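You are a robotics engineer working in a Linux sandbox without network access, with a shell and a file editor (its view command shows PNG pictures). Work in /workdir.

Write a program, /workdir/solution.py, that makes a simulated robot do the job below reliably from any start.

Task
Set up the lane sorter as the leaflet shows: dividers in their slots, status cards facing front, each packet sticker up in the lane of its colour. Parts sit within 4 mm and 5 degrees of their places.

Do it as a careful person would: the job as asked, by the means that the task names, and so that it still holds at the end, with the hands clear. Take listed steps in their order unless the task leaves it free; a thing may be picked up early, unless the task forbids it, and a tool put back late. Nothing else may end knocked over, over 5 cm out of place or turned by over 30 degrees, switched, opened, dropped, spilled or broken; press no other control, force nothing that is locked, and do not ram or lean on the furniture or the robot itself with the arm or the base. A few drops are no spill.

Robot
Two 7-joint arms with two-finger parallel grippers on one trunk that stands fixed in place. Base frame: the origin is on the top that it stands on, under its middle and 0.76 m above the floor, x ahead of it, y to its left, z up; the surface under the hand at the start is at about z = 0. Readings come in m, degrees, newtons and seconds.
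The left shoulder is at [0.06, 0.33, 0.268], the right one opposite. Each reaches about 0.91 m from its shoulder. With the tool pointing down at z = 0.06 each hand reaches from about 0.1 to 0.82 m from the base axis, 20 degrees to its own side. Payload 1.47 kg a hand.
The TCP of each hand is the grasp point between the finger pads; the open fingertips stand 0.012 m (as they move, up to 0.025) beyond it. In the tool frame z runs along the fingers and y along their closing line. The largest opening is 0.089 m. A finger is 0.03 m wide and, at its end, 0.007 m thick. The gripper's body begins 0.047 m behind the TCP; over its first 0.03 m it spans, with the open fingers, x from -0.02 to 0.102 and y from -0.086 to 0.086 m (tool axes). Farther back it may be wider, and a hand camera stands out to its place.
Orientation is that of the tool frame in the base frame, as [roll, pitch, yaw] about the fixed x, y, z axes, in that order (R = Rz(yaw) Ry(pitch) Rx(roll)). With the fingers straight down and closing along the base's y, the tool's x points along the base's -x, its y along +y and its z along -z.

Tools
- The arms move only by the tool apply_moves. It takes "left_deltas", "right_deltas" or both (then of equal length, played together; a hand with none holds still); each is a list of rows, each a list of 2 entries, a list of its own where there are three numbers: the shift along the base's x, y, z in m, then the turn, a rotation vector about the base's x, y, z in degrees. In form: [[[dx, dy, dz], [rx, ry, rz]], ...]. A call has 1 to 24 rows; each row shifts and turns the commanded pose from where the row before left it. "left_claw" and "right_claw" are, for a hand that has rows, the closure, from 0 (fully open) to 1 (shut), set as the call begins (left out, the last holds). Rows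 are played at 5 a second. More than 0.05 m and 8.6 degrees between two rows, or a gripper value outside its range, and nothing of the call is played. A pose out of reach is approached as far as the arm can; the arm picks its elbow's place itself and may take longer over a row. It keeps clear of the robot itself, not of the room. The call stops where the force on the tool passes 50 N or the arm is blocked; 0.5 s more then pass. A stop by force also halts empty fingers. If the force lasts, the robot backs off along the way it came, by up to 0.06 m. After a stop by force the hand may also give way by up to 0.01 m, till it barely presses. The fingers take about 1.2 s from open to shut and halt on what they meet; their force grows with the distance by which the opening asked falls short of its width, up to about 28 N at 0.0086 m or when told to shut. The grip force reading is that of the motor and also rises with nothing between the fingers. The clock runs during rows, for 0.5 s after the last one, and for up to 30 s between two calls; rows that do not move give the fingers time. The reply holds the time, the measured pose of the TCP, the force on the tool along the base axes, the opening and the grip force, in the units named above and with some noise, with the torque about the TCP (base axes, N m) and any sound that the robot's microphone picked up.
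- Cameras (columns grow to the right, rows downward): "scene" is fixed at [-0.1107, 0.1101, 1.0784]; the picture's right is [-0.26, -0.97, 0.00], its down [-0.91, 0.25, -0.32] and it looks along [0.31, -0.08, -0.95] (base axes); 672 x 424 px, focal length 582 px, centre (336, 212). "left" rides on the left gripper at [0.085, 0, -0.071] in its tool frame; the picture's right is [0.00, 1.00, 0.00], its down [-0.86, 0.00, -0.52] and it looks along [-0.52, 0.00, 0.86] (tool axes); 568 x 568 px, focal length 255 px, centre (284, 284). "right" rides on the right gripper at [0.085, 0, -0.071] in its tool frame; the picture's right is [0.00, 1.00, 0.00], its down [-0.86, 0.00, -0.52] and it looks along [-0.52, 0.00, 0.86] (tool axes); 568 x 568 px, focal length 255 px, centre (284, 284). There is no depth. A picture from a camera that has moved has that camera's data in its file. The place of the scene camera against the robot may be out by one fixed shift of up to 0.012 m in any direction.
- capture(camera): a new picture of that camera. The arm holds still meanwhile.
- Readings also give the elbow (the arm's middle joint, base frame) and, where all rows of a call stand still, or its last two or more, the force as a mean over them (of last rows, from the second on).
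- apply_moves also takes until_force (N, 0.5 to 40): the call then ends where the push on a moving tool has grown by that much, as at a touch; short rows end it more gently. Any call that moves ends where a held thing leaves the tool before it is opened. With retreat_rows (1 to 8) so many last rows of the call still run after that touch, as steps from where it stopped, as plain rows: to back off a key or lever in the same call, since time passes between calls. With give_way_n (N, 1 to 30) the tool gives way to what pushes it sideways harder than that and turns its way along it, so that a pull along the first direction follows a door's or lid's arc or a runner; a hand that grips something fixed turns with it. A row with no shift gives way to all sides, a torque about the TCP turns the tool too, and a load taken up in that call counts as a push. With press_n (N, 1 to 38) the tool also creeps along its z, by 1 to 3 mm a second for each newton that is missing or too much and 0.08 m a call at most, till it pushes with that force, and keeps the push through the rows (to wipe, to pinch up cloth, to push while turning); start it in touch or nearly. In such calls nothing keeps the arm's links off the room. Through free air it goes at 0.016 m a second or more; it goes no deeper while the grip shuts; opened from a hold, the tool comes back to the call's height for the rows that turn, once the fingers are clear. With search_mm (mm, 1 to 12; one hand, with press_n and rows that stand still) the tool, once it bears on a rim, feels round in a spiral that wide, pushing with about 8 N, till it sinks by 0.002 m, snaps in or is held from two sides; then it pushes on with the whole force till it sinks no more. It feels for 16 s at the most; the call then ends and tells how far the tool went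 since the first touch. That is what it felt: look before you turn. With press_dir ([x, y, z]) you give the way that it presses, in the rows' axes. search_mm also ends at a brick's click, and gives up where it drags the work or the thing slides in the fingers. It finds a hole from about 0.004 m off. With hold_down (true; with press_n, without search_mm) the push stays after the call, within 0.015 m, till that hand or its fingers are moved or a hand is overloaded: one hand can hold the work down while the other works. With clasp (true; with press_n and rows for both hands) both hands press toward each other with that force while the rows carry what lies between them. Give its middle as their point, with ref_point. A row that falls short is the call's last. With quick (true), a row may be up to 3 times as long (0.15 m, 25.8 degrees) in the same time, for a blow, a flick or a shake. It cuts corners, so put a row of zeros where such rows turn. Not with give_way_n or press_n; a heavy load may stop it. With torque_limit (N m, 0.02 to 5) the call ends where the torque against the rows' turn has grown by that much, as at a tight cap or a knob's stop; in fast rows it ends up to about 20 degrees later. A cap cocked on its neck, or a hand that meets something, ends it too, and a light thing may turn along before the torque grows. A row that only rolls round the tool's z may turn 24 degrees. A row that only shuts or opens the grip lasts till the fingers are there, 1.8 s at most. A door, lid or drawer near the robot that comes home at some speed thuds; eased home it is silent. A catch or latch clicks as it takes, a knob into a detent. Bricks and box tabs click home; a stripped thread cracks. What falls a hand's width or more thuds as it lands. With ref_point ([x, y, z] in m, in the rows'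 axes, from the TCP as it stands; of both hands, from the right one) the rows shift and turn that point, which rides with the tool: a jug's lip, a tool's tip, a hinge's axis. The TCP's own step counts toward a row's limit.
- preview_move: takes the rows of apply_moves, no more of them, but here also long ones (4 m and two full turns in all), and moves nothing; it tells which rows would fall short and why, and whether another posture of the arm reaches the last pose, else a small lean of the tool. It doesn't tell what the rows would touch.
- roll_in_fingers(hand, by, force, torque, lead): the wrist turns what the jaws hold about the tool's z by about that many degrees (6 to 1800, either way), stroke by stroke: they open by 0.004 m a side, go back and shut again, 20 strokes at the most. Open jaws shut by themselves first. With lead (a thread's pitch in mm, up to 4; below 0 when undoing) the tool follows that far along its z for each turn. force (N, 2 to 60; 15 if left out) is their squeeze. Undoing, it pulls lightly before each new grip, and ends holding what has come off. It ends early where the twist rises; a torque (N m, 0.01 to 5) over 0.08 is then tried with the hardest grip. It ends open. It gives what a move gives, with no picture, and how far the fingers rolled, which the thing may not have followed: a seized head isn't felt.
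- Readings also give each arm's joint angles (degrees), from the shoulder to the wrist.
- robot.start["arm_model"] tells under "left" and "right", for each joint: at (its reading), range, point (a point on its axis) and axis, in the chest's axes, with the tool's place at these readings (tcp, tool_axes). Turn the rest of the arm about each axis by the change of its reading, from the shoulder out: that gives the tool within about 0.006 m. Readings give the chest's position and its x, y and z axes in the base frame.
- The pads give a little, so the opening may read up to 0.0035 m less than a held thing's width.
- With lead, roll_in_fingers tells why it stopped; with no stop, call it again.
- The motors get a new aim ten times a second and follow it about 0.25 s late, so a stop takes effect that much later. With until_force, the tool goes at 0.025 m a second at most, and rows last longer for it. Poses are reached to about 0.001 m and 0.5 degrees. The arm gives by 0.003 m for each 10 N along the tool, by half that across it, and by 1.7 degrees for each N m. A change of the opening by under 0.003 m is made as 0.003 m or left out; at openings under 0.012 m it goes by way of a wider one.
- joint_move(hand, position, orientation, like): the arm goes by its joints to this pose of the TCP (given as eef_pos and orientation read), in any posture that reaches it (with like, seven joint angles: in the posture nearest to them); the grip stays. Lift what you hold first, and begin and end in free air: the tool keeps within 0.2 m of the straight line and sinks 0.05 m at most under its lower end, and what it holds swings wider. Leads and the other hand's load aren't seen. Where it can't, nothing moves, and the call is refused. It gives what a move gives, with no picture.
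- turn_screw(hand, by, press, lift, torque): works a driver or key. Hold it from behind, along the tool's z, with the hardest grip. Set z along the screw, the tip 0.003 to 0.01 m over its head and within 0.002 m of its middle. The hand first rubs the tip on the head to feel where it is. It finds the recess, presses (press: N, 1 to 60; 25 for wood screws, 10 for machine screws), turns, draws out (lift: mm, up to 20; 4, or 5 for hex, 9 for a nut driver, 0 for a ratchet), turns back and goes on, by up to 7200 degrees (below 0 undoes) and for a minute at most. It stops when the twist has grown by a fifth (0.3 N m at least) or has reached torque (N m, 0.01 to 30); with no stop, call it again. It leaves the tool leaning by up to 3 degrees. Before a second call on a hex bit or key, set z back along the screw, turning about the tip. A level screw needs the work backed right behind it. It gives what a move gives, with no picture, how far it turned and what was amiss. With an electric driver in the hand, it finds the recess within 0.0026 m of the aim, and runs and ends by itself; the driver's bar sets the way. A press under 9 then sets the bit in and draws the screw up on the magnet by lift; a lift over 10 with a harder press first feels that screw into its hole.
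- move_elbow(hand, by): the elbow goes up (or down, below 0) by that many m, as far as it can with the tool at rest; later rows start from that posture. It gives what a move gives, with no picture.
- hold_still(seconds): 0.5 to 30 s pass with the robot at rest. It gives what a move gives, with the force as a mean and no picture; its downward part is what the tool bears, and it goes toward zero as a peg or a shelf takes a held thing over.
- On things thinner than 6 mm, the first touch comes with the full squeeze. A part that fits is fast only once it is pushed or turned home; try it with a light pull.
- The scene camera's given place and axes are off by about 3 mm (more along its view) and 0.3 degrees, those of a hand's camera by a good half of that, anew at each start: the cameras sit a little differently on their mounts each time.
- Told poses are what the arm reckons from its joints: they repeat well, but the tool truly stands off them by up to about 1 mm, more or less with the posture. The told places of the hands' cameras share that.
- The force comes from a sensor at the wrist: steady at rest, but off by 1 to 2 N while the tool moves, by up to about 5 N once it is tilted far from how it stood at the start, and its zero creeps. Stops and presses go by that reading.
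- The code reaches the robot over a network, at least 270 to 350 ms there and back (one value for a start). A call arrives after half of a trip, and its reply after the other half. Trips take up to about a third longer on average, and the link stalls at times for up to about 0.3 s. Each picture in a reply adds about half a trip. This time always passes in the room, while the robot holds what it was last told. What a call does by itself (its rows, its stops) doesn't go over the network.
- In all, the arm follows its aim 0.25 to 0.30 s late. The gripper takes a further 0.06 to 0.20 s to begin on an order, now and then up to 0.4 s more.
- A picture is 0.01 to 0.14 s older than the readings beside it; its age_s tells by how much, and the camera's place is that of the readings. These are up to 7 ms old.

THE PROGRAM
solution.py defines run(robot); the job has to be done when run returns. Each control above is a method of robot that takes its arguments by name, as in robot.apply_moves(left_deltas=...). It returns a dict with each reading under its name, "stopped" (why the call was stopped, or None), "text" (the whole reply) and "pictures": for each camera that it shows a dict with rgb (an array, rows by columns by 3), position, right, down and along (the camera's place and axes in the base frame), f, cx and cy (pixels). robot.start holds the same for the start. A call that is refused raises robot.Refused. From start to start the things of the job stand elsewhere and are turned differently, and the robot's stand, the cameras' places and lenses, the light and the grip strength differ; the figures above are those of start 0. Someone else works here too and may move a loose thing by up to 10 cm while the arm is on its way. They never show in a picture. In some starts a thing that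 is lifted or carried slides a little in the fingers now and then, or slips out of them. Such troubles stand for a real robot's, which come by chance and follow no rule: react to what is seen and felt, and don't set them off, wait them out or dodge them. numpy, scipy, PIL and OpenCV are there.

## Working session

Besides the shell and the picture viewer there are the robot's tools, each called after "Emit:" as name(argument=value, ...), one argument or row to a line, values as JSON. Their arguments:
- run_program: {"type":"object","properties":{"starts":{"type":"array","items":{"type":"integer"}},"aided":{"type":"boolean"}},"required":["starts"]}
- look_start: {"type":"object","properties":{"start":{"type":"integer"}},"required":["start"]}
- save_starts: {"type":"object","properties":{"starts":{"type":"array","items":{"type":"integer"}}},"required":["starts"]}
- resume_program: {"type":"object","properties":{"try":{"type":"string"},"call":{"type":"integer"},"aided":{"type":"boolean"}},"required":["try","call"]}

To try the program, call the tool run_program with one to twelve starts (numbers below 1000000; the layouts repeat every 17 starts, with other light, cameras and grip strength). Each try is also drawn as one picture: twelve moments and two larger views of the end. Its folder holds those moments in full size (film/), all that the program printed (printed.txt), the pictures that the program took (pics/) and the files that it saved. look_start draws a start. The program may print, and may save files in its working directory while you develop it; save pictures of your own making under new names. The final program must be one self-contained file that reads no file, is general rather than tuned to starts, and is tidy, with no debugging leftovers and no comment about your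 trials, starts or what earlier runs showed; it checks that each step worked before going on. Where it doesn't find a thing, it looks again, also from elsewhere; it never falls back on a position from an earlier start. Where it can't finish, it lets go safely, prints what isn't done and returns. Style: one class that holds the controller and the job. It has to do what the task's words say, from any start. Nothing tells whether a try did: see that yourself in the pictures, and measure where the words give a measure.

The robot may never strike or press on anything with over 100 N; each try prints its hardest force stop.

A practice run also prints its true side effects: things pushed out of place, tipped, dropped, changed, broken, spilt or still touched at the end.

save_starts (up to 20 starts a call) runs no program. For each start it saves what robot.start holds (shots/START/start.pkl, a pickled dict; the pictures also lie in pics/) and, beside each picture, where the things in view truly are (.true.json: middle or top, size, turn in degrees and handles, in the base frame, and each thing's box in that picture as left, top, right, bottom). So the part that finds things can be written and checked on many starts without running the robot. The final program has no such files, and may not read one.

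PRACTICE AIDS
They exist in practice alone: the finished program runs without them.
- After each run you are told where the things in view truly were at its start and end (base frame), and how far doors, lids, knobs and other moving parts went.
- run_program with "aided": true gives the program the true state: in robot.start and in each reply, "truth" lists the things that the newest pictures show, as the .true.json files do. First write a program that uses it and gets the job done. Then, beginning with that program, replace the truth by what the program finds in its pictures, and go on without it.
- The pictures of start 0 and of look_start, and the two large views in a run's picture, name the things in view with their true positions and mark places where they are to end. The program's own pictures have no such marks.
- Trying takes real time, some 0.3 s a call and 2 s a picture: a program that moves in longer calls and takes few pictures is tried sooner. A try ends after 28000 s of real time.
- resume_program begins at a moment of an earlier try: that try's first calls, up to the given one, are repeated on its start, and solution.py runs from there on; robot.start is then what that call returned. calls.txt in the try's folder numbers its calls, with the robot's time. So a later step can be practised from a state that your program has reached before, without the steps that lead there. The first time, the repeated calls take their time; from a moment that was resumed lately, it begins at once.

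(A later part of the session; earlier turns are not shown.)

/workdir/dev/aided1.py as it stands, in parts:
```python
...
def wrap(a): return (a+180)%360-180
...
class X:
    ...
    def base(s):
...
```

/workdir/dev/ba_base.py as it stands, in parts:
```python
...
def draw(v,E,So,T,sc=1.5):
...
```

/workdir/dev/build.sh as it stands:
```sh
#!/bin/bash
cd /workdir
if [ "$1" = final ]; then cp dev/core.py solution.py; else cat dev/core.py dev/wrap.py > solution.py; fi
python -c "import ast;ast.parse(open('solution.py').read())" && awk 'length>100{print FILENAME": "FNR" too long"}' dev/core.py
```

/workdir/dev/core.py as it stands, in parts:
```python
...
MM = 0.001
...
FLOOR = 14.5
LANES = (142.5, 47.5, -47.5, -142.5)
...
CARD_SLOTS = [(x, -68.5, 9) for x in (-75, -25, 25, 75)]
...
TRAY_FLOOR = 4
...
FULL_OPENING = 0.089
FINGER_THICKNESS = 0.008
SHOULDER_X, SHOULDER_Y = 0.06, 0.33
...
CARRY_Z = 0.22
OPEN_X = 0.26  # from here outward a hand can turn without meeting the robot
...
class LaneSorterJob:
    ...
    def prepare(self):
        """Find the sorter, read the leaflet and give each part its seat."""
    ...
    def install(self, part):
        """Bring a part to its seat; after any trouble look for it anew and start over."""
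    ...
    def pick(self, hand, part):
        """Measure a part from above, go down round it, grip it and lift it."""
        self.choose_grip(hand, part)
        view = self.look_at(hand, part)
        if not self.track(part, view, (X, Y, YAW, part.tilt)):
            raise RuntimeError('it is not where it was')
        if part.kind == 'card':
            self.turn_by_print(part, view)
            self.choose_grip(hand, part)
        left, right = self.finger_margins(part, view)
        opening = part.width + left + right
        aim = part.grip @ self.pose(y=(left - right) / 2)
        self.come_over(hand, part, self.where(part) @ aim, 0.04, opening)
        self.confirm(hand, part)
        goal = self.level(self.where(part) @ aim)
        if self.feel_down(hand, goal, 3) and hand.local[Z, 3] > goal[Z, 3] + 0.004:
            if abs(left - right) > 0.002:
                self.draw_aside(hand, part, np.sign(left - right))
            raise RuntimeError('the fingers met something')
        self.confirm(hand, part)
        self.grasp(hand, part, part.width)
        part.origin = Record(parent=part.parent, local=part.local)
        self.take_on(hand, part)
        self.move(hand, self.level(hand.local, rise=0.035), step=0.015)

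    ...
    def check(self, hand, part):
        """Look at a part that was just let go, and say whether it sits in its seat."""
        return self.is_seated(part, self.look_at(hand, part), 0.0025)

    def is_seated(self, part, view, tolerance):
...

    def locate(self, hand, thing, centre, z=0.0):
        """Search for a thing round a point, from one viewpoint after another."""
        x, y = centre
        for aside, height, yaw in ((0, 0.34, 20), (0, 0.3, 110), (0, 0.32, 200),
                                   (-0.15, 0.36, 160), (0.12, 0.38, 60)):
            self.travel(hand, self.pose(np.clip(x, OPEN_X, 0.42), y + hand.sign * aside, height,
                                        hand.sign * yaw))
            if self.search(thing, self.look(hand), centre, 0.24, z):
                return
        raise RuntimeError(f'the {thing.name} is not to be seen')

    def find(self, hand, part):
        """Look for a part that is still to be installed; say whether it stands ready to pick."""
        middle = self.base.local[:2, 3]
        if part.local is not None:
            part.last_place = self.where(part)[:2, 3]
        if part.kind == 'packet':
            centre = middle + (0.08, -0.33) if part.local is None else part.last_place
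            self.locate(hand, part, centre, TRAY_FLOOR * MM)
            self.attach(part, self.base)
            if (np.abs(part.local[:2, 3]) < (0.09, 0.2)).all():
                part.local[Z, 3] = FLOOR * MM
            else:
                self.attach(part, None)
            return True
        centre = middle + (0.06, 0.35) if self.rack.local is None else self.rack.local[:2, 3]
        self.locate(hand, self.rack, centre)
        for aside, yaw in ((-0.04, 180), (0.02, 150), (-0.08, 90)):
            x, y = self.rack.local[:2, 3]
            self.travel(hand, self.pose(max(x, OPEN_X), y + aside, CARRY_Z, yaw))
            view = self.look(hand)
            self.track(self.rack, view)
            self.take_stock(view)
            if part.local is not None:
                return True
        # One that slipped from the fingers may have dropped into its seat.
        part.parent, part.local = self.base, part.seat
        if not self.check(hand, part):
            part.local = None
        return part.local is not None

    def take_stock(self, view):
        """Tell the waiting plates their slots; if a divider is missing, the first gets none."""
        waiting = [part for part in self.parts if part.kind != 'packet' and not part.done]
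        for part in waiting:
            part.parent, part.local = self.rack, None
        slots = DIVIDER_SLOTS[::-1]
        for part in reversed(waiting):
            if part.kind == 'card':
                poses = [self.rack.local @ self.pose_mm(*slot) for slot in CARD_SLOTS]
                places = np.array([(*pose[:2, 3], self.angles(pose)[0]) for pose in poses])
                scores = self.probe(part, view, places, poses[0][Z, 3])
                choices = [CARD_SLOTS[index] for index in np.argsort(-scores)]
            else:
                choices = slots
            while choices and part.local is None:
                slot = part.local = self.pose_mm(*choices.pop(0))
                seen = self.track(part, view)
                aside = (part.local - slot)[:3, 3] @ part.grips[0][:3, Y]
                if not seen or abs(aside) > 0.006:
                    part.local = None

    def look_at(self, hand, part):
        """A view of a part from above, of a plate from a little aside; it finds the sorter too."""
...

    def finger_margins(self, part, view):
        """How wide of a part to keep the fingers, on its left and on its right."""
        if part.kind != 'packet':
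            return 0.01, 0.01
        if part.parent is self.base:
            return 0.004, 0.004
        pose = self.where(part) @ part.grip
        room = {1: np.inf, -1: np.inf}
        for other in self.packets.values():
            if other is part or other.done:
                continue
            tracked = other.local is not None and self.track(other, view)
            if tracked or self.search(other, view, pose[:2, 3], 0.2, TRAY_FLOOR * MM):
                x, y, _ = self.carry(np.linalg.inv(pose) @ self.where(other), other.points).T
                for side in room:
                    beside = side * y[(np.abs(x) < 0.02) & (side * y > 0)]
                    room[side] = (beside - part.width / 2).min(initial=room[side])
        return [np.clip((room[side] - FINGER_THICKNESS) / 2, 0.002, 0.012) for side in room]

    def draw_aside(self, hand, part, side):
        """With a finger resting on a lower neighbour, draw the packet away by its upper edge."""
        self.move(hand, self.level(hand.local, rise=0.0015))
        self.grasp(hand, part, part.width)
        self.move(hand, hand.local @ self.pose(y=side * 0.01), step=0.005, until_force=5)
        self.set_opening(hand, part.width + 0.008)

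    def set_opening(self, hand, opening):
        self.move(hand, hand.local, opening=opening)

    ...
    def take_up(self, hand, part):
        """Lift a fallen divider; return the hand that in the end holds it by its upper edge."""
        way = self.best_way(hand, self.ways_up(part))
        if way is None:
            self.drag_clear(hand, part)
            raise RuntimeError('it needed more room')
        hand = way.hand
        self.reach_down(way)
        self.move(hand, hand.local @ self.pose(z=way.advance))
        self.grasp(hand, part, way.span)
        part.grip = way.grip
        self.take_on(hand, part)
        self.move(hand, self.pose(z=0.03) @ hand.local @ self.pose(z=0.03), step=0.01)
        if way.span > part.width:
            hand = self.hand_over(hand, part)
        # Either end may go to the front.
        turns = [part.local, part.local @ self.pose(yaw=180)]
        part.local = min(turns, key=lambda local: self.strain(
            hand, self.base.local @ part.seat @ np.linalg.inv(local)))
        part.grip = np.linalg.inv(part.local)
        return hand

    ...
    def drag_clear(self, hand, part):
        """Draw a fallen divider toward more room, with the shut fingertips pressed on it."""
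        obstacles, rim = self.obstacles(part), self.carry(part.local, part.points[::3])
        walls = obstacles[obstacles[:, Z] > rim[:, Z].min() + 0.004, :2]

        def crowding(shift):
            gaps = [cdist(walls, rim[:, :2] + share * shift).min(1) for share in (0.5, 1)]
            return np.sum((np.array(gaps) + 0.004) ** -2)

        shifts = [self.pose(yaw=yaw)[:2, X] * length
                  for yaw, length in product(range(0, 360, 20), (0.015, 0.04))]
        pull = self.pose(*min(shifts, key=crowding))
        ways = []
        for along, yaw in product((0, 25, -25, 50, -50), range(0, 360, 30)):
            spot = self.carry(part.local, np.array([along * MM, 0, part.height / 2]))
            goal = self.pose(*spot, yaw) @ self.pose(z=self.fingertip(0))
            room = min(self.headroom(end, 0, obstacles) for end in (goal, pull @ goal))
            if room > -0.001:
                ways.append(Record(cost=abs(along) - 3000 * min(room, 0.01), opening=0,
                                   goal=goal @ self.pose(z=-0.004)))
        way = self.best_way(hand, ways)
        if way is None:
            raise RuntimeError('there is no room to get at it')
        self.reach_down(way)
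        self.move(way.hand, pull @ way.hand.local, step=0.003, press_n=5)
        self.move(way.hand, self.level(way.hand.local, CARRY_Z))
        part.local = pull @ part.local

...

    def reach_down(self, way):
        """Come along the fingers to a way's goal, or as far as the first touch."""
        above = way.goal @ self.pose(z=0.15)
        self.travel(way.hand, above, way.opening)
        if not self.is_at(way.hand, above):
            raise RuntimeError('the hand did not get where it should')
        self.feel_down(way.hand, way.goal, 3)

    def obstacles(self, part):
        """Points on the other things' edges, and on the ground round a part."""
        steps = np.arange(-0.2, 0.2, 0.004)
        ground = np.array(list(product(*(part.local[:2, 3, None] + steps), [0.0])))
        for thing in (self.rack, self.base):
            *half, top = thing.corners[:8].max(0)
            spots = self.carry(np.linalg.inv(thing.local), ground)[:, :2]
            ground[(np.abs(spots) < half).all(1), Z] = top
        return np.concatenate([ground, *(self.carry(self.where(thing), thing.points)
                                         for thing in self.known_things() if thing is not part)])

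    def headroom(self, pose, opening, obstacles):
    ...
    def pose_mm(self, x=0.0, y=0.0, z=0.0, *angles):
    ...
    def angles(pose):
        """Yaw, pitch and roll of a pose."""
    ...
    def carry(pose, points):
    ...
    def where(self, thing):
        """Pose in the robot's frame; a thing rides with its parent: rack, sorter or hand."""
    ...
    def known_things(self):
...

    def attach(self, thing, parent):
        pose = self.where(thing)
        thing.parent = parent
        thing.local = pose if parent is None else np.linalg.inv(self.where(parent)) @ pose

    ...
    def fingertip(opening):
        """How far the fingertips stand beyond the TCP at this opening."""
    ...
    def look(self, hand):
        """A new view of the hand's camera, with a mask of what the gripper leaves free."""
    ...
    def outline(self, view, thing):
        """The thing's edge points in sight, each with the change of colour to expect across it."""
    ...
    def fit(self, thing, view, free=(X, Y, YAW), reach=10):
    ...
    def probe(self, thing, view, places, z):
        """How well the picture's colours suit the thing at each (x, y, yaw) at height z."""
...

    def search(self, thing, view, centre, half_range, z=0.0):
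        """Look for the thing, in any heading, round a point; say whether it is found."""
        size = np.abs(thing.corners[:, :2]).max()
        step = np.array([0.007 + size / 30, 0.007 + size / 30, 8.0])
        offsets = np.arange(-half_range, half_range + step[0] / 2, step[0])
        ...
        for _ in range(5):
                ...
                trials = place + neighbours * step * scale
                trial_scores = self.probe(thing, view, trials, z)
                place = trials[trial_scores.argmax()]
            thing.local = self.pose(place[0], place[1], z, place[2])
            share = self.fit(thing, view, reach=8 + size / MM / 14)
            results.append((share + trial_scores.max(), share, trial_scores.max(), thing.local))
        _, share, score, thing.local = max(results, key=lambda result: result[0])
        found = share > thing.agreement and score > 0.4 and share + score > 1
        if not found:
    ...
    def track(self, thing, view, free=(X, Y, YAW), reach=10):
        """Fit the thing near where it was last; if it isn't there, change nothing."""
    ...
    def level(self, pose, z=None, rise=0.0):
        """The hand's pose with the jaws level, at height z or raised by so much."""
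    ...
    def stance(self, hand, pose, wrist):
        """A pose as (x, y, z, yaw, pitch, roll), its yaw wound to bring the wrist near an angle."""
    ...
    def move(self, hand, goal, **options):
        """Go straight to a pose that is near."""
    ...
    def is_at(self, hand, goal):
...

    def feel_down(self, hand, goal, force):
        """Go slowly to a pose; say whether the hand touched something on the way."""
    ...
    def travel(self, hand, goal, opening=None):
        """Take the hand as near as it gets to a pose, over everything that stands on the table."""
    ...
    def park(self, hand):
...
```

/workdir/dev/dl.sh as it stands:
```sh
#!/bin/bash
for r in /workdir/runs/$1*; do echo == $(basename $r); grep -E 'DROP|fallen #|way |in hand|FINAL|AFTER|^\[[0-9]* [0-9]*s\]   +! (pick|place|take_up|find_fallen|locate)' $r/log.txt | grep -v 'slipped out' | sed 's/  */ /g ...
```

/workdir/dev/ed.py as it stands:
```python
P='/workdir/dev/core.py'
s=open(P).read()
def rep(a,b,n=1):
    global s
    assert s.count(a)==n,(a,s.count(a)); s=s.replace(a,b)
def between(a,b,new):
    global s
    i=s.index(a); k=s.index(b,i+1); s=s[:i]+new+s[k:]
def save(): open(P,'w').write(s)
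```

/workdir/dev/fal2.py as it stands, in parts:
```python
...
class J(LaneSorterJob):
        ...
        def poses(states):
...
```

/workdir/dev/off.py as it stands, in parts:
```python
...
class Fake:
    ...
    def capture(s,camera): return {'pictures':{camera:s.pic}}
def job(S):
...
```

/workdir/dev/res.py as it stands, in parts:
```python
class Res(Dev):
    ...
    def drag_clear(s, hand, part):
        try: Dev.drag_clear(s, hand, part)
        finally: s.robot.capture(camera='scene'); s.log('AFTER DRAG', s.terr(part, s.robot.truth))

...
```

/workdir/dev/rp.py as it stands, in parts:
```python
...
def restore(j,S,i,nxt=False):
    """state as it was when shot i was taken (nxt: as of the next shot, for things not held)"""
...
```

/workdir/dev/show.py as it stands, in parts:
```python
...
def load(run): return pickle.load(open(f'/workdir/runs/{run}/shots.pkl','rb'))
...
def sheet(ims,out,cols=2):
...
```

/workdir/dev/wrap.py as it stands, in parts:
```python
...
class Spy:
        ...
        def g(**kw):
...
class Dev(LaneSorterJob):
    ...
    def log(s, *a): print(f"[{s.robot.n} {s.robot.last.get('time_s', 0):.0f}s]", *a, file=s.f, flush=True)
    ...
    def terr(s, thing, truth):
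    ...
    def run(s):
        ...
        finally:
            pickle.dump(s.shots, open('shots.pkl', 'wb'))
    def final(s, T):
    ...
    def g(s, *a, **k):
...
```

```bash
cd /workdir/dev && cp core.py core_v4.py && python - <<'EOF'
import ed; from ed import *
rep("FINGER_THICKNESS = 0.008","FINGER_THICKNESS = 0.0145")
between("    def finger_margins(self, part, view):","    def draw_aside(",'''    def finger_margins(self, part, view):
        """How wide of a part to keep the fingers, on its left and on its right."""
        if part.kind != 'packet':
            return 0.01, 0.01
        pose = self.where(part) @ part.grip
        neighbours = [self.base, *self.dividers]
        for other in self.packets.values():
            if other is not part and (
                    other.done or (other.local is not None and self.track(other, view))
                    or self.search(other, view, pose[:2, 3], 0.2, TRAY_FLOOR * MM)):
                neighbours.append(other)
        x, y, _ = self.carry(np.linalg.inv(pose), self.edge_points(neighbours)).T
        rooms = [(side * y[(np.abs(x) < 0.02) & (side * y > 0)]).min(initial=1) - part.width / 2
                 for side in (1, -1)]
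        return np.clip((np.array(rooms) - FINGER_THICKNESS) / 2, 0.0015, 0.012)

''')
rep("""        return np.concatenate([ground, *(self.carry(self.where(thing), thing.points)
                                         for thing in self.known_things() if thing is not part)])
""","""        others = [thing for thing in self.known_things() if thing is not part]
        return np.r_[ground, self.edge_points(others)]
""")
rep("""    def attach(self, thing, parent):""","""    def edge_points(self, things):
        return np.concatenate([self.carry(self.where(thing), thing.points) for thing in things])

    def attach(self, thing, parent):""")
rep("""            if abs(left - right) > 0.002:
                self.draw_aside(hand, part, np.sign(left - right))
""","""            if part.kind == 'packet' and part.parent is self.base:
                self.centre_in_lane(hand, part)
            elif abs(left - right) > 0.002:
                self.draw_aside(hand, part, np.sign(left - right))
""")
rep("""    def set_opening(self, hand, opening):""",'''    def centre_in_lane(self, hand, part):
        """Drag a packet to the middle of the lane that it lies in, to make room for the fingers."""
        lane = min(LANES, key=lambda y: abs(y * MM - part.local[Y, 3]))
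        middle = self.base.local @ self.pose_mm(0, lane, FLOOR, 180 * (part.local[X, X] < 0))
        top = self.where(part) @ self.pose(z=part.height + self.fingertip(0))
        self.drag(hand, part, top, middle @ np.linalg.inv(self.where(part)))

    def drag(self, hand, part, touch, pull):
        """Press the shut fingertips lightly on a part and draw it along."""
        self.reach_down(hand, touch @ self.pose(z=-0.004), 0)
        self.move(hand, pull @ hand.local, step=0.003, press_n=4)
        self.move(hand, self.level(hand.local, CARRY_Z))
        part.parent, part.local = None, pull @ self.where(part)

    def set_opening(self, hand, opening):''')
rep("""        self.reach_down(way)
        self.move(way.hand, pull @ way.hand.local, step=0.003, press_n=5)
        self.move(way.hand, self.level(way.hand.local, CARRY_Z))
        part.local = pull @ part.local
""","""        self.drag(way.hand, part, way.goal, pull)
""")
rep("""                ways.append(Record(cost=abs(along) - 3000 * min(room, 0.01), opening=0,
                                   goal=goal @ self.pose(z=-0.004)))
""","""                ways.append(Record(cost=abs(along) - 3000 * min(room, 0.01), goal=goal))
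""")
rep("        self.reach_down(way)\n","        self.reach_down(hand, way.goal, way.opening)\n")
between("    def reach_down(self, way):","    def obstacles(self, part):","")
rep("""    def feel_down(self, hand, goal, force):""",'''    def reach_down(self, hand, goal, opening):
        """Come along the fingers to a pose, or as far as the first touch."""
        above = goal @ self.pose(z=0.15)
        self.travel(hand, above, opening)
        if not self.is_at(hand, above):
            raise RuntimeError('the hand did not get where it should')
        self.feel_down(hand, goal, 3)

    def feel_down(self, hand, goal, force):''')
rep("return self.is_seated(part, self.look_at(hand, part), 0.0025)","return self.is_seated(part, self.look_at(hand, part), 0.003)")
save()
EOF
cat > drop3.py <<'EOF'

class Drop(Dev):
    def place(s, h, part):
        if part.name not in s.dropped:
            s.dropped.add(part.name); rng = s.rng
            if MODE == 'off':
                seat = part.seat; sg = rng.choice([-1, 1]); 
                super().place(h, part)
                d = s.pose_mm(rng.uniform(-8, 8), sg * rng.choice([6, 9, 14, 20]), 0, rng.uniform(-8, 8)); P = s.where(part)
                s.drag(h, part, P @ s.pose(z=part.height + s.fingertip(0)), P @ d @ np.linalg.inv(P))
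                s.log('DROP off', d[:2, 3] * 1000, s.angles(d)[0].round(1)); raise RuntimeError('test')
            a = s.level(h.local, CARRY_Z); b = s.level(s.base.local @ part.seat @ part.grip, CARRY_Z); f = rng.uniform(LO, HI)
            sa = s.stance(h, a, h.joints[6]); sb = s.stance(h, b, h.joints[6]); g = s.pose(*(sa + f * (sb - sa)))
            s.travel(h, g); s.move(h, g @ s.pose(0, 0, 0, 0, rng.uniform(-10, 10), rng.uniform(-3, 3)))
            s.log('DROP', part.name, round(f, 2)); s.move(h, s.pose(y=0.04) @ h.local, step=0.013, opening=0.08)
        super().place(h, part)
    def drag(s, hand, part, *a):
        super().drag(hand, part, *a); s.log('AFTER DRAG', s.terr(part, s.robot.capture(camera=hand.side)['truth']))
    def find(s, hand, part):
        if part.name in s.dropped:
            for t in s.robot.capture(camera=hand.side)['truth']:
                if t['name'].startswith(part.name.split()[0] + '-'): s.log('DROP lies', (s.carry(np.linalg.inv(s.base.local), np.array(t['centre'])) * 1000).round(), round(t['yaw'] + 90 - s.angles(s.base.local)[0]), 'tilt', t['tilt'])
        return super().find(hand, part)
    def run(s):
        s.rng = np.random.default_rng(SEED); s.dropped = set()
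        try:
            s.prepare(); s.locate(s.left, s.rack, s.base.local[:2, 3] + (0.06, 0.35)) if 0 else 0
            for d in s.parts[:7]: d.done, d.parent, d.local = True, s.base, d.seat
            for d in s.parts[7:]:
                try: s.install(d)
                except RuntimeError as e: print('Stopped', e)
            s.park(s.right); s.robot.capture(camera='scene'); s.parts = s.parts[7:]; s.final(s.robot.truth)
        except Exception:
            s.log(traceback.format_exc()); print(traceback.format_exc()[-600:])
        finally:
            pickle.dump(s.shots, open('shots.pkl', 'wb'))


def run(robot):
    Drop(robot).run()
EOF
cat > mk3.sh <<'EOF'
#!/bin/bash
# mk3.sh mode seed lo hi
cd /workdir; dev/build.sh; (cat dev/core.py dev/wrap.py dev/drop3.py; echo "MODE, SEED, LO, HI = '$1', $2, $3, $4") > solution.py
sed -i "s/for _ in range(10):/for _ in range(5):/" solution.py
EOF
chmod +x mk3.sh; ./mk3.sh off 1 0 1; cd ..; grep -H -m1 "install red packet" runs/027*/log.txt
```

```text
runs/027_start41/log.txt:[425 647s] > install red packet
runs/027_start62/log.txt:[294 393s] > install red packet
runs/027_start63/log.txt:[284 359s] > install red packet
runs/027_start64/log.txt:[369 484s] > install red packet
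runs/027_start65/log.txt:[304 417s] > install red packet
runs/027_start69/log.txt:[327 422s] > install red packet
runs/027_start72/log.txt:[358 489s] > install red packet
runs/027_start77/log.txt:[301 430s] > install red packet
```

Emit:
resume_program(
  try="027_start62",
  call=294,
  aided=true,
)

```text
start 62: the program ran to its end; ended at 1054 s after 438 calls; force stops 0; side effects: none; picture: runs/029_start62/film.png
truly, at the start (base frame, m): lane sorter base middle [0.232, -0.04, 0.053], turned -63.0 degrees; short lane divider middle [0.29, 0.405, 0.042], turned -90.0 degrees; short lane divider middle [0.29, 0.36, 0.042], turned -90.0 degrees; short lane divider middle [0.29, 0.315, 0.042], turned -90.0 degrees; yellow status card middle [0.265, 0.242, 0.039], turned -90.0 degrees; blue status card middle [0.365, 0.242, 0.039], turned -90.0 degrees; green status card middle [0.215, 0.242, 0.039], turned -90.0 degrees; red status card middle [0.315, 0.242, 0.039], turned -90.0 degrees; yellow-stickered packet middle [0.39, -0.432, 0.024], turned -94.0 degrees; blue-stickered packet middle [0.241, -0.335, 0.02], turned -94.0 degrees; green-stickered packet middle [0.235, -0.42, 0.022], turned -94.0 degrees; red-stickered packet middle [0.397, -0.346, 0.027], turned -94.0 degrees; lane sorter leaflet middle [0.531, -0.023, 0.133], turned -88.0 degrees; divider rack middle [0.29, 0.31, 0.014], turned -90.0 degrees; status card middle [0.602, 0.378, 0.033], turned -91.0 degrees; left end divider middle [0.445, 0.494, 0.045], turned -91.0 degrees
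truly, at the end (base frame, m): lane sorter base middle [0.232, -0.04, 0.053], turned -63.0 degrees; short lane divider middle [0.189, 0.045, 0.047], turned -63.0 degrees; short lane divider middle [0.231, -0.04, 0.047], turned -63.0 degrees; short lane divider middle [0.275, -0.124, 0.047], turned -63.0 degrees; yellow status card middle [0.242, 0.125, 0.105], turned -63.0 degrees; blue status card middle [0.285, 0.04, 0.105], turned -63.0 degrees; green status card middle [0.328, -0.043, 0.105], turned -63.0 degrees; red status card middle [0.372, -0.128, 0.105], turned -63.0 degrees; yellow-stickered packet middle [0.166, 0.088, 0.034], turned -63.0 degrees; blue-stickered packet middle [0.209, 0.004, 0.03], turned -63.0 degrees; green-stickered packet middle [0.235, -0.42, 0.022], turned -94.0 degrees; red-stickered packet middle [0.296, -0.166, 0.037], turned -63.0 degrees; tall carton middle [0.317, 0.748, 0.143], turned -97.0 degrees; status card middle [0.388, -0.585, 0.033], turned -90.0 degrees; status card middle [0.188, -0.585, 0.033], turned -90.0 degrees; left end divider middle [0.445, 0.494, 0.045], turned -91.0 degrees
Lanes from left to right: yellow, blue, green, red
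The red packet: test.
The red packet: the fingers met something.
The yellow packet: test.
The yellow packet: the fingers met something.
The green packet: it is not where it was.
The green packet: the green packet is not to be seen.
The green packet: the green packet is not to be seen.
The green packet: the green packet is not to be seen.
The green packet: the green packet is not to be seen.
Stopped the green packet will not go to its seat
The blue packet: test.
The blue packet: the fingers met something.
```

```bash
cd /workdir; dev/dl.sh 029
```

```text
== 029_start62
[80] AFTER DRAG err [ 0.8 -0.6 -0.4] -1.6
[80] DROP off [ 7.2 -14. ] -5.7
[81] DROP lies [ 7. -156. 37.] -4 tilt 0
[105] AFTER DRAG err [-2.3 1.9 0.6] 1.0
[105] ! pick the fingers met something
[106] DROP lies [ 2. -144. 37.] -1 tilt 0
[175] AFTER DRAG err [-2.2 3.3 -0.3] 1.6
[175] DROP off [-3. 20.] -1.2
[176] DROP lies [ -0. 159. 34.] -3 tilt 0
[203] AFTER DRAG err [-0.4 -0.7 0.5] -1.0
[203] ! pick the fingers met something
[204] DROP lies [ 0. 143. 34.] 1 tilt 0
[249] ! pick it is not where it was
[270] ! locate the green packet is not to be seen
[290] ! locate the green packet is not to be seen
[310] ! locate the green packet is not to be seen
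[330] ! locate the green packet is not to be seen
[366] AFTER DRAG err [-1.9 -1.8 -0.5] -0.0
[366] DROP off [ -1.5 -20. ] 0.8
[367] DROP lies [ 1. 29. 30.] 1 tilt 0
[395] AFTER DRAG err [-0.7 2.7 0. ] -1.0
[395] ! pick the fingers met something
[396] DROP lies [ 1. 45. 30.] 1 tilt 0
[438] FINAL rp:[-0.8 -1.2 0.6] 0.0 yp:[-0.3 -1.5 0.6] 0.0 gp:[168.8 292.4 10.1] 31.0 bp:[-0.5 -2.1 0.1] 0.0
```

```bash
cd /workdir; grep -A6 "> search green" runs/029_start62/log.txt | grep -B5 "search True" | cut -c1-150 | sed 's/  */ /g'; ls -la runs/029_start62/shots.pkl
```

```text
[217 724s] fit #30 green packet 0.30 d [ 11.1 -0.1 0. -22.2 0. 0. ] err [-250.6 -264.3 -0.5] -152.2
[217 724s] fit #30 green packet 0.67 d [ 3.2 13.6 0. -38. 0. 0. ] err [ 266.9 -274.8 -0.4] 124.0
[217 724s] fit #30 green packet 0.25 d [ 3.4 7.4 0. -7.7 0. 0. ] err [ 39.1 -366.8 -0.5] 156.3
[217 724s] fit #30 green packet 0.00 d [ 0. -0. 0. 0. 0. 0.] err [ 333.2 -255. -0.4] 112.0
[217 724s] fit #30 green packet 0.30 d [ -7.4 -23.5 0. 12.5 0. 0. ] err [-280.7 224. -0.4] -63.5
[217 724s] < search True
-rw-r--r-- 1 agent agent 67087444 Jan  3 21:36 runs/029_start62/shots.pkl
```

```bash
cd /workdir/dev; python - <<'EOF'
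from rp import *
S=load('029_start62'); j=job(S)
v,by=restore(j,S,30); g=by['green packet']; _,by=restore(j,S,31); P=g.local; v,by=restore(j,S,30); g.parent=None; g.local=P
print(j.probe(g,v,np.array([[*P[:2,3],j.angles(P)[0]]]),0.004), len(j.outline(v,g).points))
sheet([draw(j,v,[g],1.6)],'/workdir/view/a.png',1)
EOF
```

```text
[0.11] 50
```

View /workdir/view/a.png

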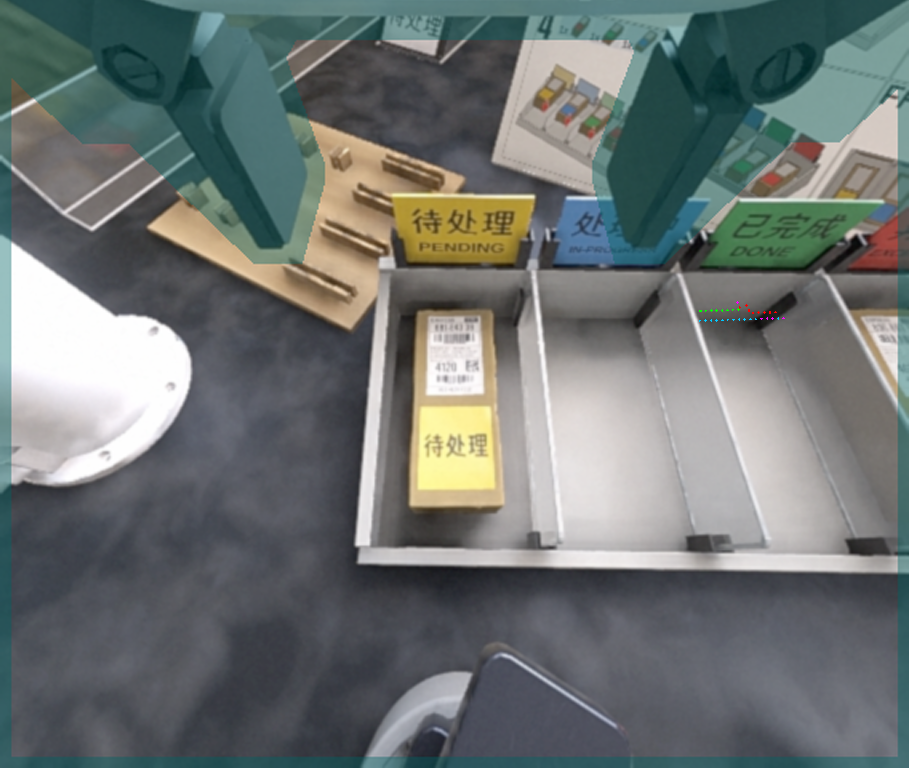

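```bash
cd /workdir/dev; python - <<'EOF'
import ed; from ed import *
between("    def locate(self, hand, thing, centre, z=0.0):","    def find(self, hand, part):",'''    def locate(self, hand, thing, *centres, z=0.0):
        """Search for a thing round some points, from one viewpoint after another."""
        viewpoints = ((0, 0.34, 20), (0, 0.3, 110), (0, 0.32, 200),
                      (-0.15, 0.36, 160), (0.12, 0.38, 60))
        for (aside, height, yaw), (x, y) in product(viewpoints, centres):
            self.travel(hand, self.pose(np.clip(x, OPEN_X, 0.42), y + hand.sign * aside, height,
                                        hand.sign * yaw))
            if self.search(thing, self.look(hand), (x, y), 0.24, z):
                return
        raise RuntimeError(f'the {thing.name} is not to be seen')

''')
rep("""            centre = middle + (0.08, -0.33) if part.local is None else part.last_place
            self.locate(hand, part, centre, TRAY_FLOOR * MM)
""","""            first = [] if part.local is None else [part.last_place]
            self.locate(hand, part, *first, middle + (0.08, -0.33), middle, z=TRAY_FLOOR * MM)
""")
rep("""                trial_scores = self.probe(thing, view, trials, z)
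                place = trials[trial_scores.argmax()]
            thing.local = self.pose(place[0], place[1], z, place[2])
            share = self.fit(thing, view, reach=8 + size / MM / 14)
            results.append((share + trial_scores.max(), share, trial_scores.max(), thing.local))
        _, share, score, thing.local = max(results, key=lambda result: result[0])
""","""                place = trials[self.probe(thing, view, trials, z).argmax()]
            thing.local = self.pose(place[0], place[1], z, place[2])
            share = self.fit(thing, view, reach=8 + size / MM / 14)
            results.append((share, self.likeness(thing, view, thing.local), thing.local))
        share, score, thing.local = max(results, key=lambda result: sum(result[:2]))
""")
rep("""    def search(self, thing, view, centre, half_range, z=0.0):""","""    def likeness(self, thing, view, pose):
        place = np.r_[pose[:2, 3], self.angles(pose)[0]]
        return self.probe(thing, view, place[None], pose[Z, 3])[0]

    def search(self, thing, view, centre, half_range, z=0.0):""")
rep("""                poses = [self.rack.local @ self.pose_mm(*slot) for slot in CARD_SLOTS]
                places = np.array([(*pose[:2, 3], self.angles(pose)[0]) for pose in poses])
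                scores = self.probe(part, view, places, poses[0][Z, 3])
                choices = [CARD_SLOTS[index] for index in np.argsort(-scores)]
""","""                scores = [self.likeness(part, view, self.rack.local @ self.pose_mm(*slot))
                          for slot in CARD_SLOTS]
                choices = [CARD_SLOTS[index] for index in np.argsort(scores)[::-1]]
""")
save()
EOF
cat > lk.py <<'EOF'
from rp import *
import glob,re,collections
A=collections.defaultdict(list)
for f in sorted(glob.glob('/workdir/runs/*/shots.pkl')):
    r=f.split('/')[-2]
    try: L=open(f'/workdir/runs/{r}/log.txt').read()
    except: continue
    ev=re.findall(r'fit #(\d+) ([a-z ]+?) \d\.\d\d[^\n]*\n[^\n]*< search True',L)
    if not ev: continue
    S=load(r); j=job(S)
    for i,n in ev:
        i=int(i)
        if i+1>=len(S): continue
        try: _,by=restore(j,S,i+1)
        except Exception as e: break
        t=by[n]
        if t.local is None: continue
        P=j.where(t); v,by=restore(j,S,i); t=by[n]; z=0.004 if 'packet' in n else 0
        ok=j.search(t,v,P[:2,3],0.03,z); A[n.split()[-1]].append((round(float(j.likeness(t,v,t.local)),2) if ok else 0,r,i))
for k,v in A.items(): print(k,len(v),sorted(v)[:4])
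EOF
python lk.py; ./mk3.sh drop 1 0.0 1.0
```

```text
base 16 [(0, '029_start62', 0), (0.51, '018_start0', 0), (0.55, '010_start13', 0), (0.58, '018_start9', 0)]
leaflet 14 [(0.62, '010_start13', 4), (0.65, '022_start4', 4), (0.67, '018_start3', 4), (0.67, '018_start8', 4)]
rack 18 [(0.5, '018_start7', 8), (0.66, '018_start5', 8), (0.68, '023_start5', 8), (0.69, '018_start2', 8)]
packet 10 [(0, '029_start62', 30), (0.7, '029_start62', 14), (0.78, '029_start62', 29), (0.81, '029_start62', 9)]
```

Emit:
resume_program(
  try="027_start62",
  call=294,
  aided=true,
)

```text
start 62: the program ran to its end; ended at 1368 s after 654 calls; force stops 0; side effects: sorter packet exception was dropped, not set down; sorter packet pending was dropped, not set down; sorter packet progress was dropped, not set down; picture: runs/030_start62/film.png
truly, at the start (base frame, m): lane sorter base middle [0.232, -0.04, 0.053], turned -63.0 degrees; short lane divider middle [0.29, 0.405, 0.042], turned -90.0 degrees; short lane divider middle [0.29, 0.36, 0.042], turned -90.0 degrees; short lane divider middle [0.29, 0.315, 0.042], turned -90.0 degrees; yellow status card middle [0.265, 0.242, 0.039], turned -90.0 degrees; blue status card middle [0.365, 0.242, 0.039], turned -90.0 degrees; green status card middle [0.215, 0.242, 0.039], turned -90.0 degrees; red status card middle [0.315, 0.242, 0.039], turned -90.0 degrees; yellow-stickered packet middle [0.39, -0.432, 0.024], turned -94.0 degrees; blue-stickered packet middle [0.241, -0.335, 0.02], turned -94.0 degrees; green-stickered packet middle [0.235, -0.42, 0.022], turned -94.0 degrees; red-stickered packet middle [0.397, -0.346, 0.027], turned -94.0 degrees; lane sorter leaflet middle [0.531, -0.023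, 0.133], turned -88.0 degrees; divider rack middle [0.29, 0.31, 0.014], turned -90.0 degrees; status card middle [0.602, 0.378, 0.033], turned -91.0 degrees; left end divider middle [0.445, 0.494, 0.045], turned -91.0 degrees
truly, at the end (base frame, m): lane sorter base middle [0.232, -0.04, 0.053], turned -63.0 degrees; short lane divider middle [0.189, 0.045, 0.047], turned -63.0 degrees; short lane divider middle [0.231, -0.04, 0.047], turned -63.0 degrees; short lane divider middle [0.275, -0.125, 0.047], turned -63.0 degrees; yellow status card middle [0.242, 0.125, 0.105], turned -63.0 degrees; blue status card middle [0.285, 0.04, 0.105], turned -63.0 degrees; green status card middle [0.328, -0.043, 0.105], turned -63.0 degrees; red status card middle [0.372, -0.128, 0.105], turned -63.0 degrees; yellow-stickered packet middle [0.165, 0.106, 0.034], turned 114.0 degrees; blue-stickered packet middle [0.21, 0.005, 0.03], turned -62.0 degrees; green-stickered packet middle [0.284, -0.189, 0.048], turned -156.0 degrees; red-stickered packet middle [0.343, -0.252, 0.03], turned -80.0 degrees; tall carton middle [0.317, 0.748, 0.143], turned -97.0 degrees; status card middle [0.388, -0.585, 0.033], turned -90.0 degrees; status card middle [0.188, -0.585, 0.033], turned -90.0 degrees; left end divider middle [0.445, 0.494, 0.045], turned -91.0 degrees
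Lanes from left to right: yellow, blue, green, red
The red packet: it slipped out of the fingers.
The red packet: it is not between the fingers.
The red packet: it is not between the fingers.
The red packet: it is not between the fingers.
The red packet: it is not between the fingers.
Stopped the red packet will not go to its seat
The yellow packet: it slipped out of the fingers.
The yellow packet: the yellow packet is not to be seen.
The yellow packet: the yellow packet is not to be seen.
The yellow packet: the yellow packet is not to be seen.
The yellow packet: the yellow packet is not to be seen.
Stopped the yellow packet will not go to its seat
The green packet: the arm cannot reach down.
The green packet: the arm cannot reach down.
The green packet: it slipped out of the fingers.
The green packet: the green packet is not to be seen.
The green packet: the green packet is not to be seen.
Stopped the green packet will not go to its seat
The blue packet: it slipped out of the fingers.
```

```bash
cd /workdir; dev/dl.sh 030
```

```text
== 030_start62
[70] DROP red packet 0.51
[72] DROP lies [ 3. -241. 30.] -17 tilt 6
[87] ! pick it is not between the fingers
[88] DROP lies [ 3. -241. 30.] -17 tilt 6
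[104] ! pick it is not between the fingers
[105] DROP lies [ 3. -241. 30.] -17 tilt 6
[121] ! pick it is not between the fingers
[122] DROP lies [ 3. -241. 30.] -17 tilt 6
[138] ! pick it is not between the fingers
[160] DROP yellow packet 0.95
[162] DROP lies [ 7. 159. 34.] 177 tilt 180
[223] ! locate the yellow packet is not to be seen
[224] DROP lies [ 7. 159. 34.] 177 tilt 180
[284] ! locate the yellow packet is not to be seen
[285] DROP lies [ 7. 159. 34.] 177 tilt 180
[345] ! locate the yellow packet is not to be seen
[346] DROP lies [ 7. 159. 34.] 177 tilt 180
[406] ! locate the yellow packet is not to be seen
[420] ! pick the arm cannot reach down
[437] ! pick the arm cannot reach down
[466] DROP green packet 0.83
[468] DROP lies [ -21. -158. 48.] -93 tilt 90
[529] ! locate the green packet is not to be seen
[530] DROP lies [ -21. -158. 48.] -93 tilt 90
[590] ! locate the green packet is not to be seen
[610] DROP blue packet 0.03
[612] DROP lies [-113. -257. 20.] -32 tilt 0
[654] FINAL rp:[-3.7 96.8 7.6] 17.0 yp:[ -7.6 -18. 0.6] -177.0 gp:[ 20.3 108.9 -15.9] 93.0 bp:[-1.8 -2.6 0.1] -1.0
```

```bash
cd /workdir; for r in runs/00[7-9]* runs/01[0-7]* runs/027*; do echo -n "$(basename $r | sed 's/_start/:/') "; grep -h "slipped" $r/printed.txt | sed 's/The //; s/: it.*//' | tr '\n' ','; echo -n "| "; done; echo; grep -H "held thing left" runs/0{09,10,11,12,13,14,15,17,27}*/log.txt | sed -E 's/runs\///; s/\/log.txt//; s/ +/ /g; s/ gap.*//' | cut -c1-110
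```

```text
007:13 | 007:2 | 007:3 | 007:7 | 007:8 | 007:9 | 008:13 | 009:0 | 010:0 | 010:13 | 010:2 | 010:8 | 011:5 | 012:17 | 012:19 | 012:26 Stopped,| 012:30 | 013:20 | 013:23 | 013:34 yellow packet,| 013:43 | 013:47 | 014:18 divider 2,divider 3,| 014:21 divider 2,divider 2,| 014:28 | 014:29 divider 2,| 014:31 blue card,| 014:60 | 015:22 | 015:24 divider 3,| 015:25 | 015:32 | 015:33 | 015:35 yellow card,| 015:38 | 015:46 divider 1,| 016:48 | 016:52 | 016:55 | 017:41 divider 1,| 017:62 red card,| 017:63 | 017:64 divider 2,green packet,| 017:65 | 017:69 | 017:72 divider 2,| 017:77 | 027:41 divider 3,blue packet,| 027:62 | 027:63 | 027:64 green packet,green packet,| 027:65 | 027:69 | 027:72 divider 2,| 027:77 | 
013_start34:[367 466s] go r [ 406. -382. 220. 7. -0. -0.] off [-0.1 0. -9.3]
014_start18:[96 139s] go l [257. 365. 110. 181. 0. 0.] off [-0.1 -0.1 0.3]
014_start18:[161 223s] go l [260. 409. 220. 182. 0. -0.] off [ -3. 0. -108.]
014_start21:[94 137s] go l [380. 314. 110. 179. 0. 0.] off [ 0.1 -0.2 0.4]
014_start21:[122 176s] go l [259. -99. 220. 189. 0. 0.] off [ 0. -0.5 -0.8]
014_start21:[646 875s] go l [387. 359. 220. 178. 0. 0.] off [ -55.1 -198.4 0.1]
014_start29:[94 135s] go l [342. 311. 110. 180. 0. 0.] off [-0.2 -0.1 0.2]
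014_start31:[210 289s] go l [365. 240. 107. 269. 0. 0.] off [-0.1 -0.1 0.4]
015_start24:[129 186s] go l [340. 406. 220. 180. 0. -0.] off [ 0.3 -0.1 -108.7]
015_start35:[168 226s] go l [234. 246. 107. 92. 0. 0.] off [ 0. 0.4 -0.4]
015_start46:[63 98s] go l [340. 265. 220. 180. 0. 0.] off [ 0.3 -0.2 -108. ]
017_start41:[64 104s] go l [ 354. -133. 220. 175. 0. 0.] off [-2. 46.7 -0.3]
017_start62:[279 370s] go l [314. 244. 220. 89. 0. 0.] off [ -0.2 0. -101.5]
017_start64:[96 142s] go l [340. 410. 110. 180. 0. 0.] off [-0.6 0. 0.1]
017_start64:[480 652s] go r [ 287. -384. 83. -0. 0. 0.] off [-0.6 0. -0.3]
017_start72:[97 143s] go l [ 257. -100. 220. 188. 0. 0.] off [19.7 66.5 0.8]
027_start41:[130 196s] go l [370. 56. 220. 175. 0. 0.] off [ 0.3 -0.5 0.2]
027_start41:[132 198s] go l [340. 310. 340. 20. 0. 0.] off [ 29.3 -243.9 -114.9]
027_start41:[574 877s] go r [ 262. -357. 80. 9. 0. 0.] off [-0.4 0.1 -0.4]
027_start64:[464 621s] go r [ 286. -383. 220. -1. -0. -0.] off [-0.1 0.7 -0.6]
027_start64:[484 645s] go r [ 288. -384. 84. -1. 0. -0.] off [-0.4 0. 0.2]
027_start72:[98 141s] go l [ 257. -100. 220. 189. 0. 0.] off [2.6 7.4 0.5]
```

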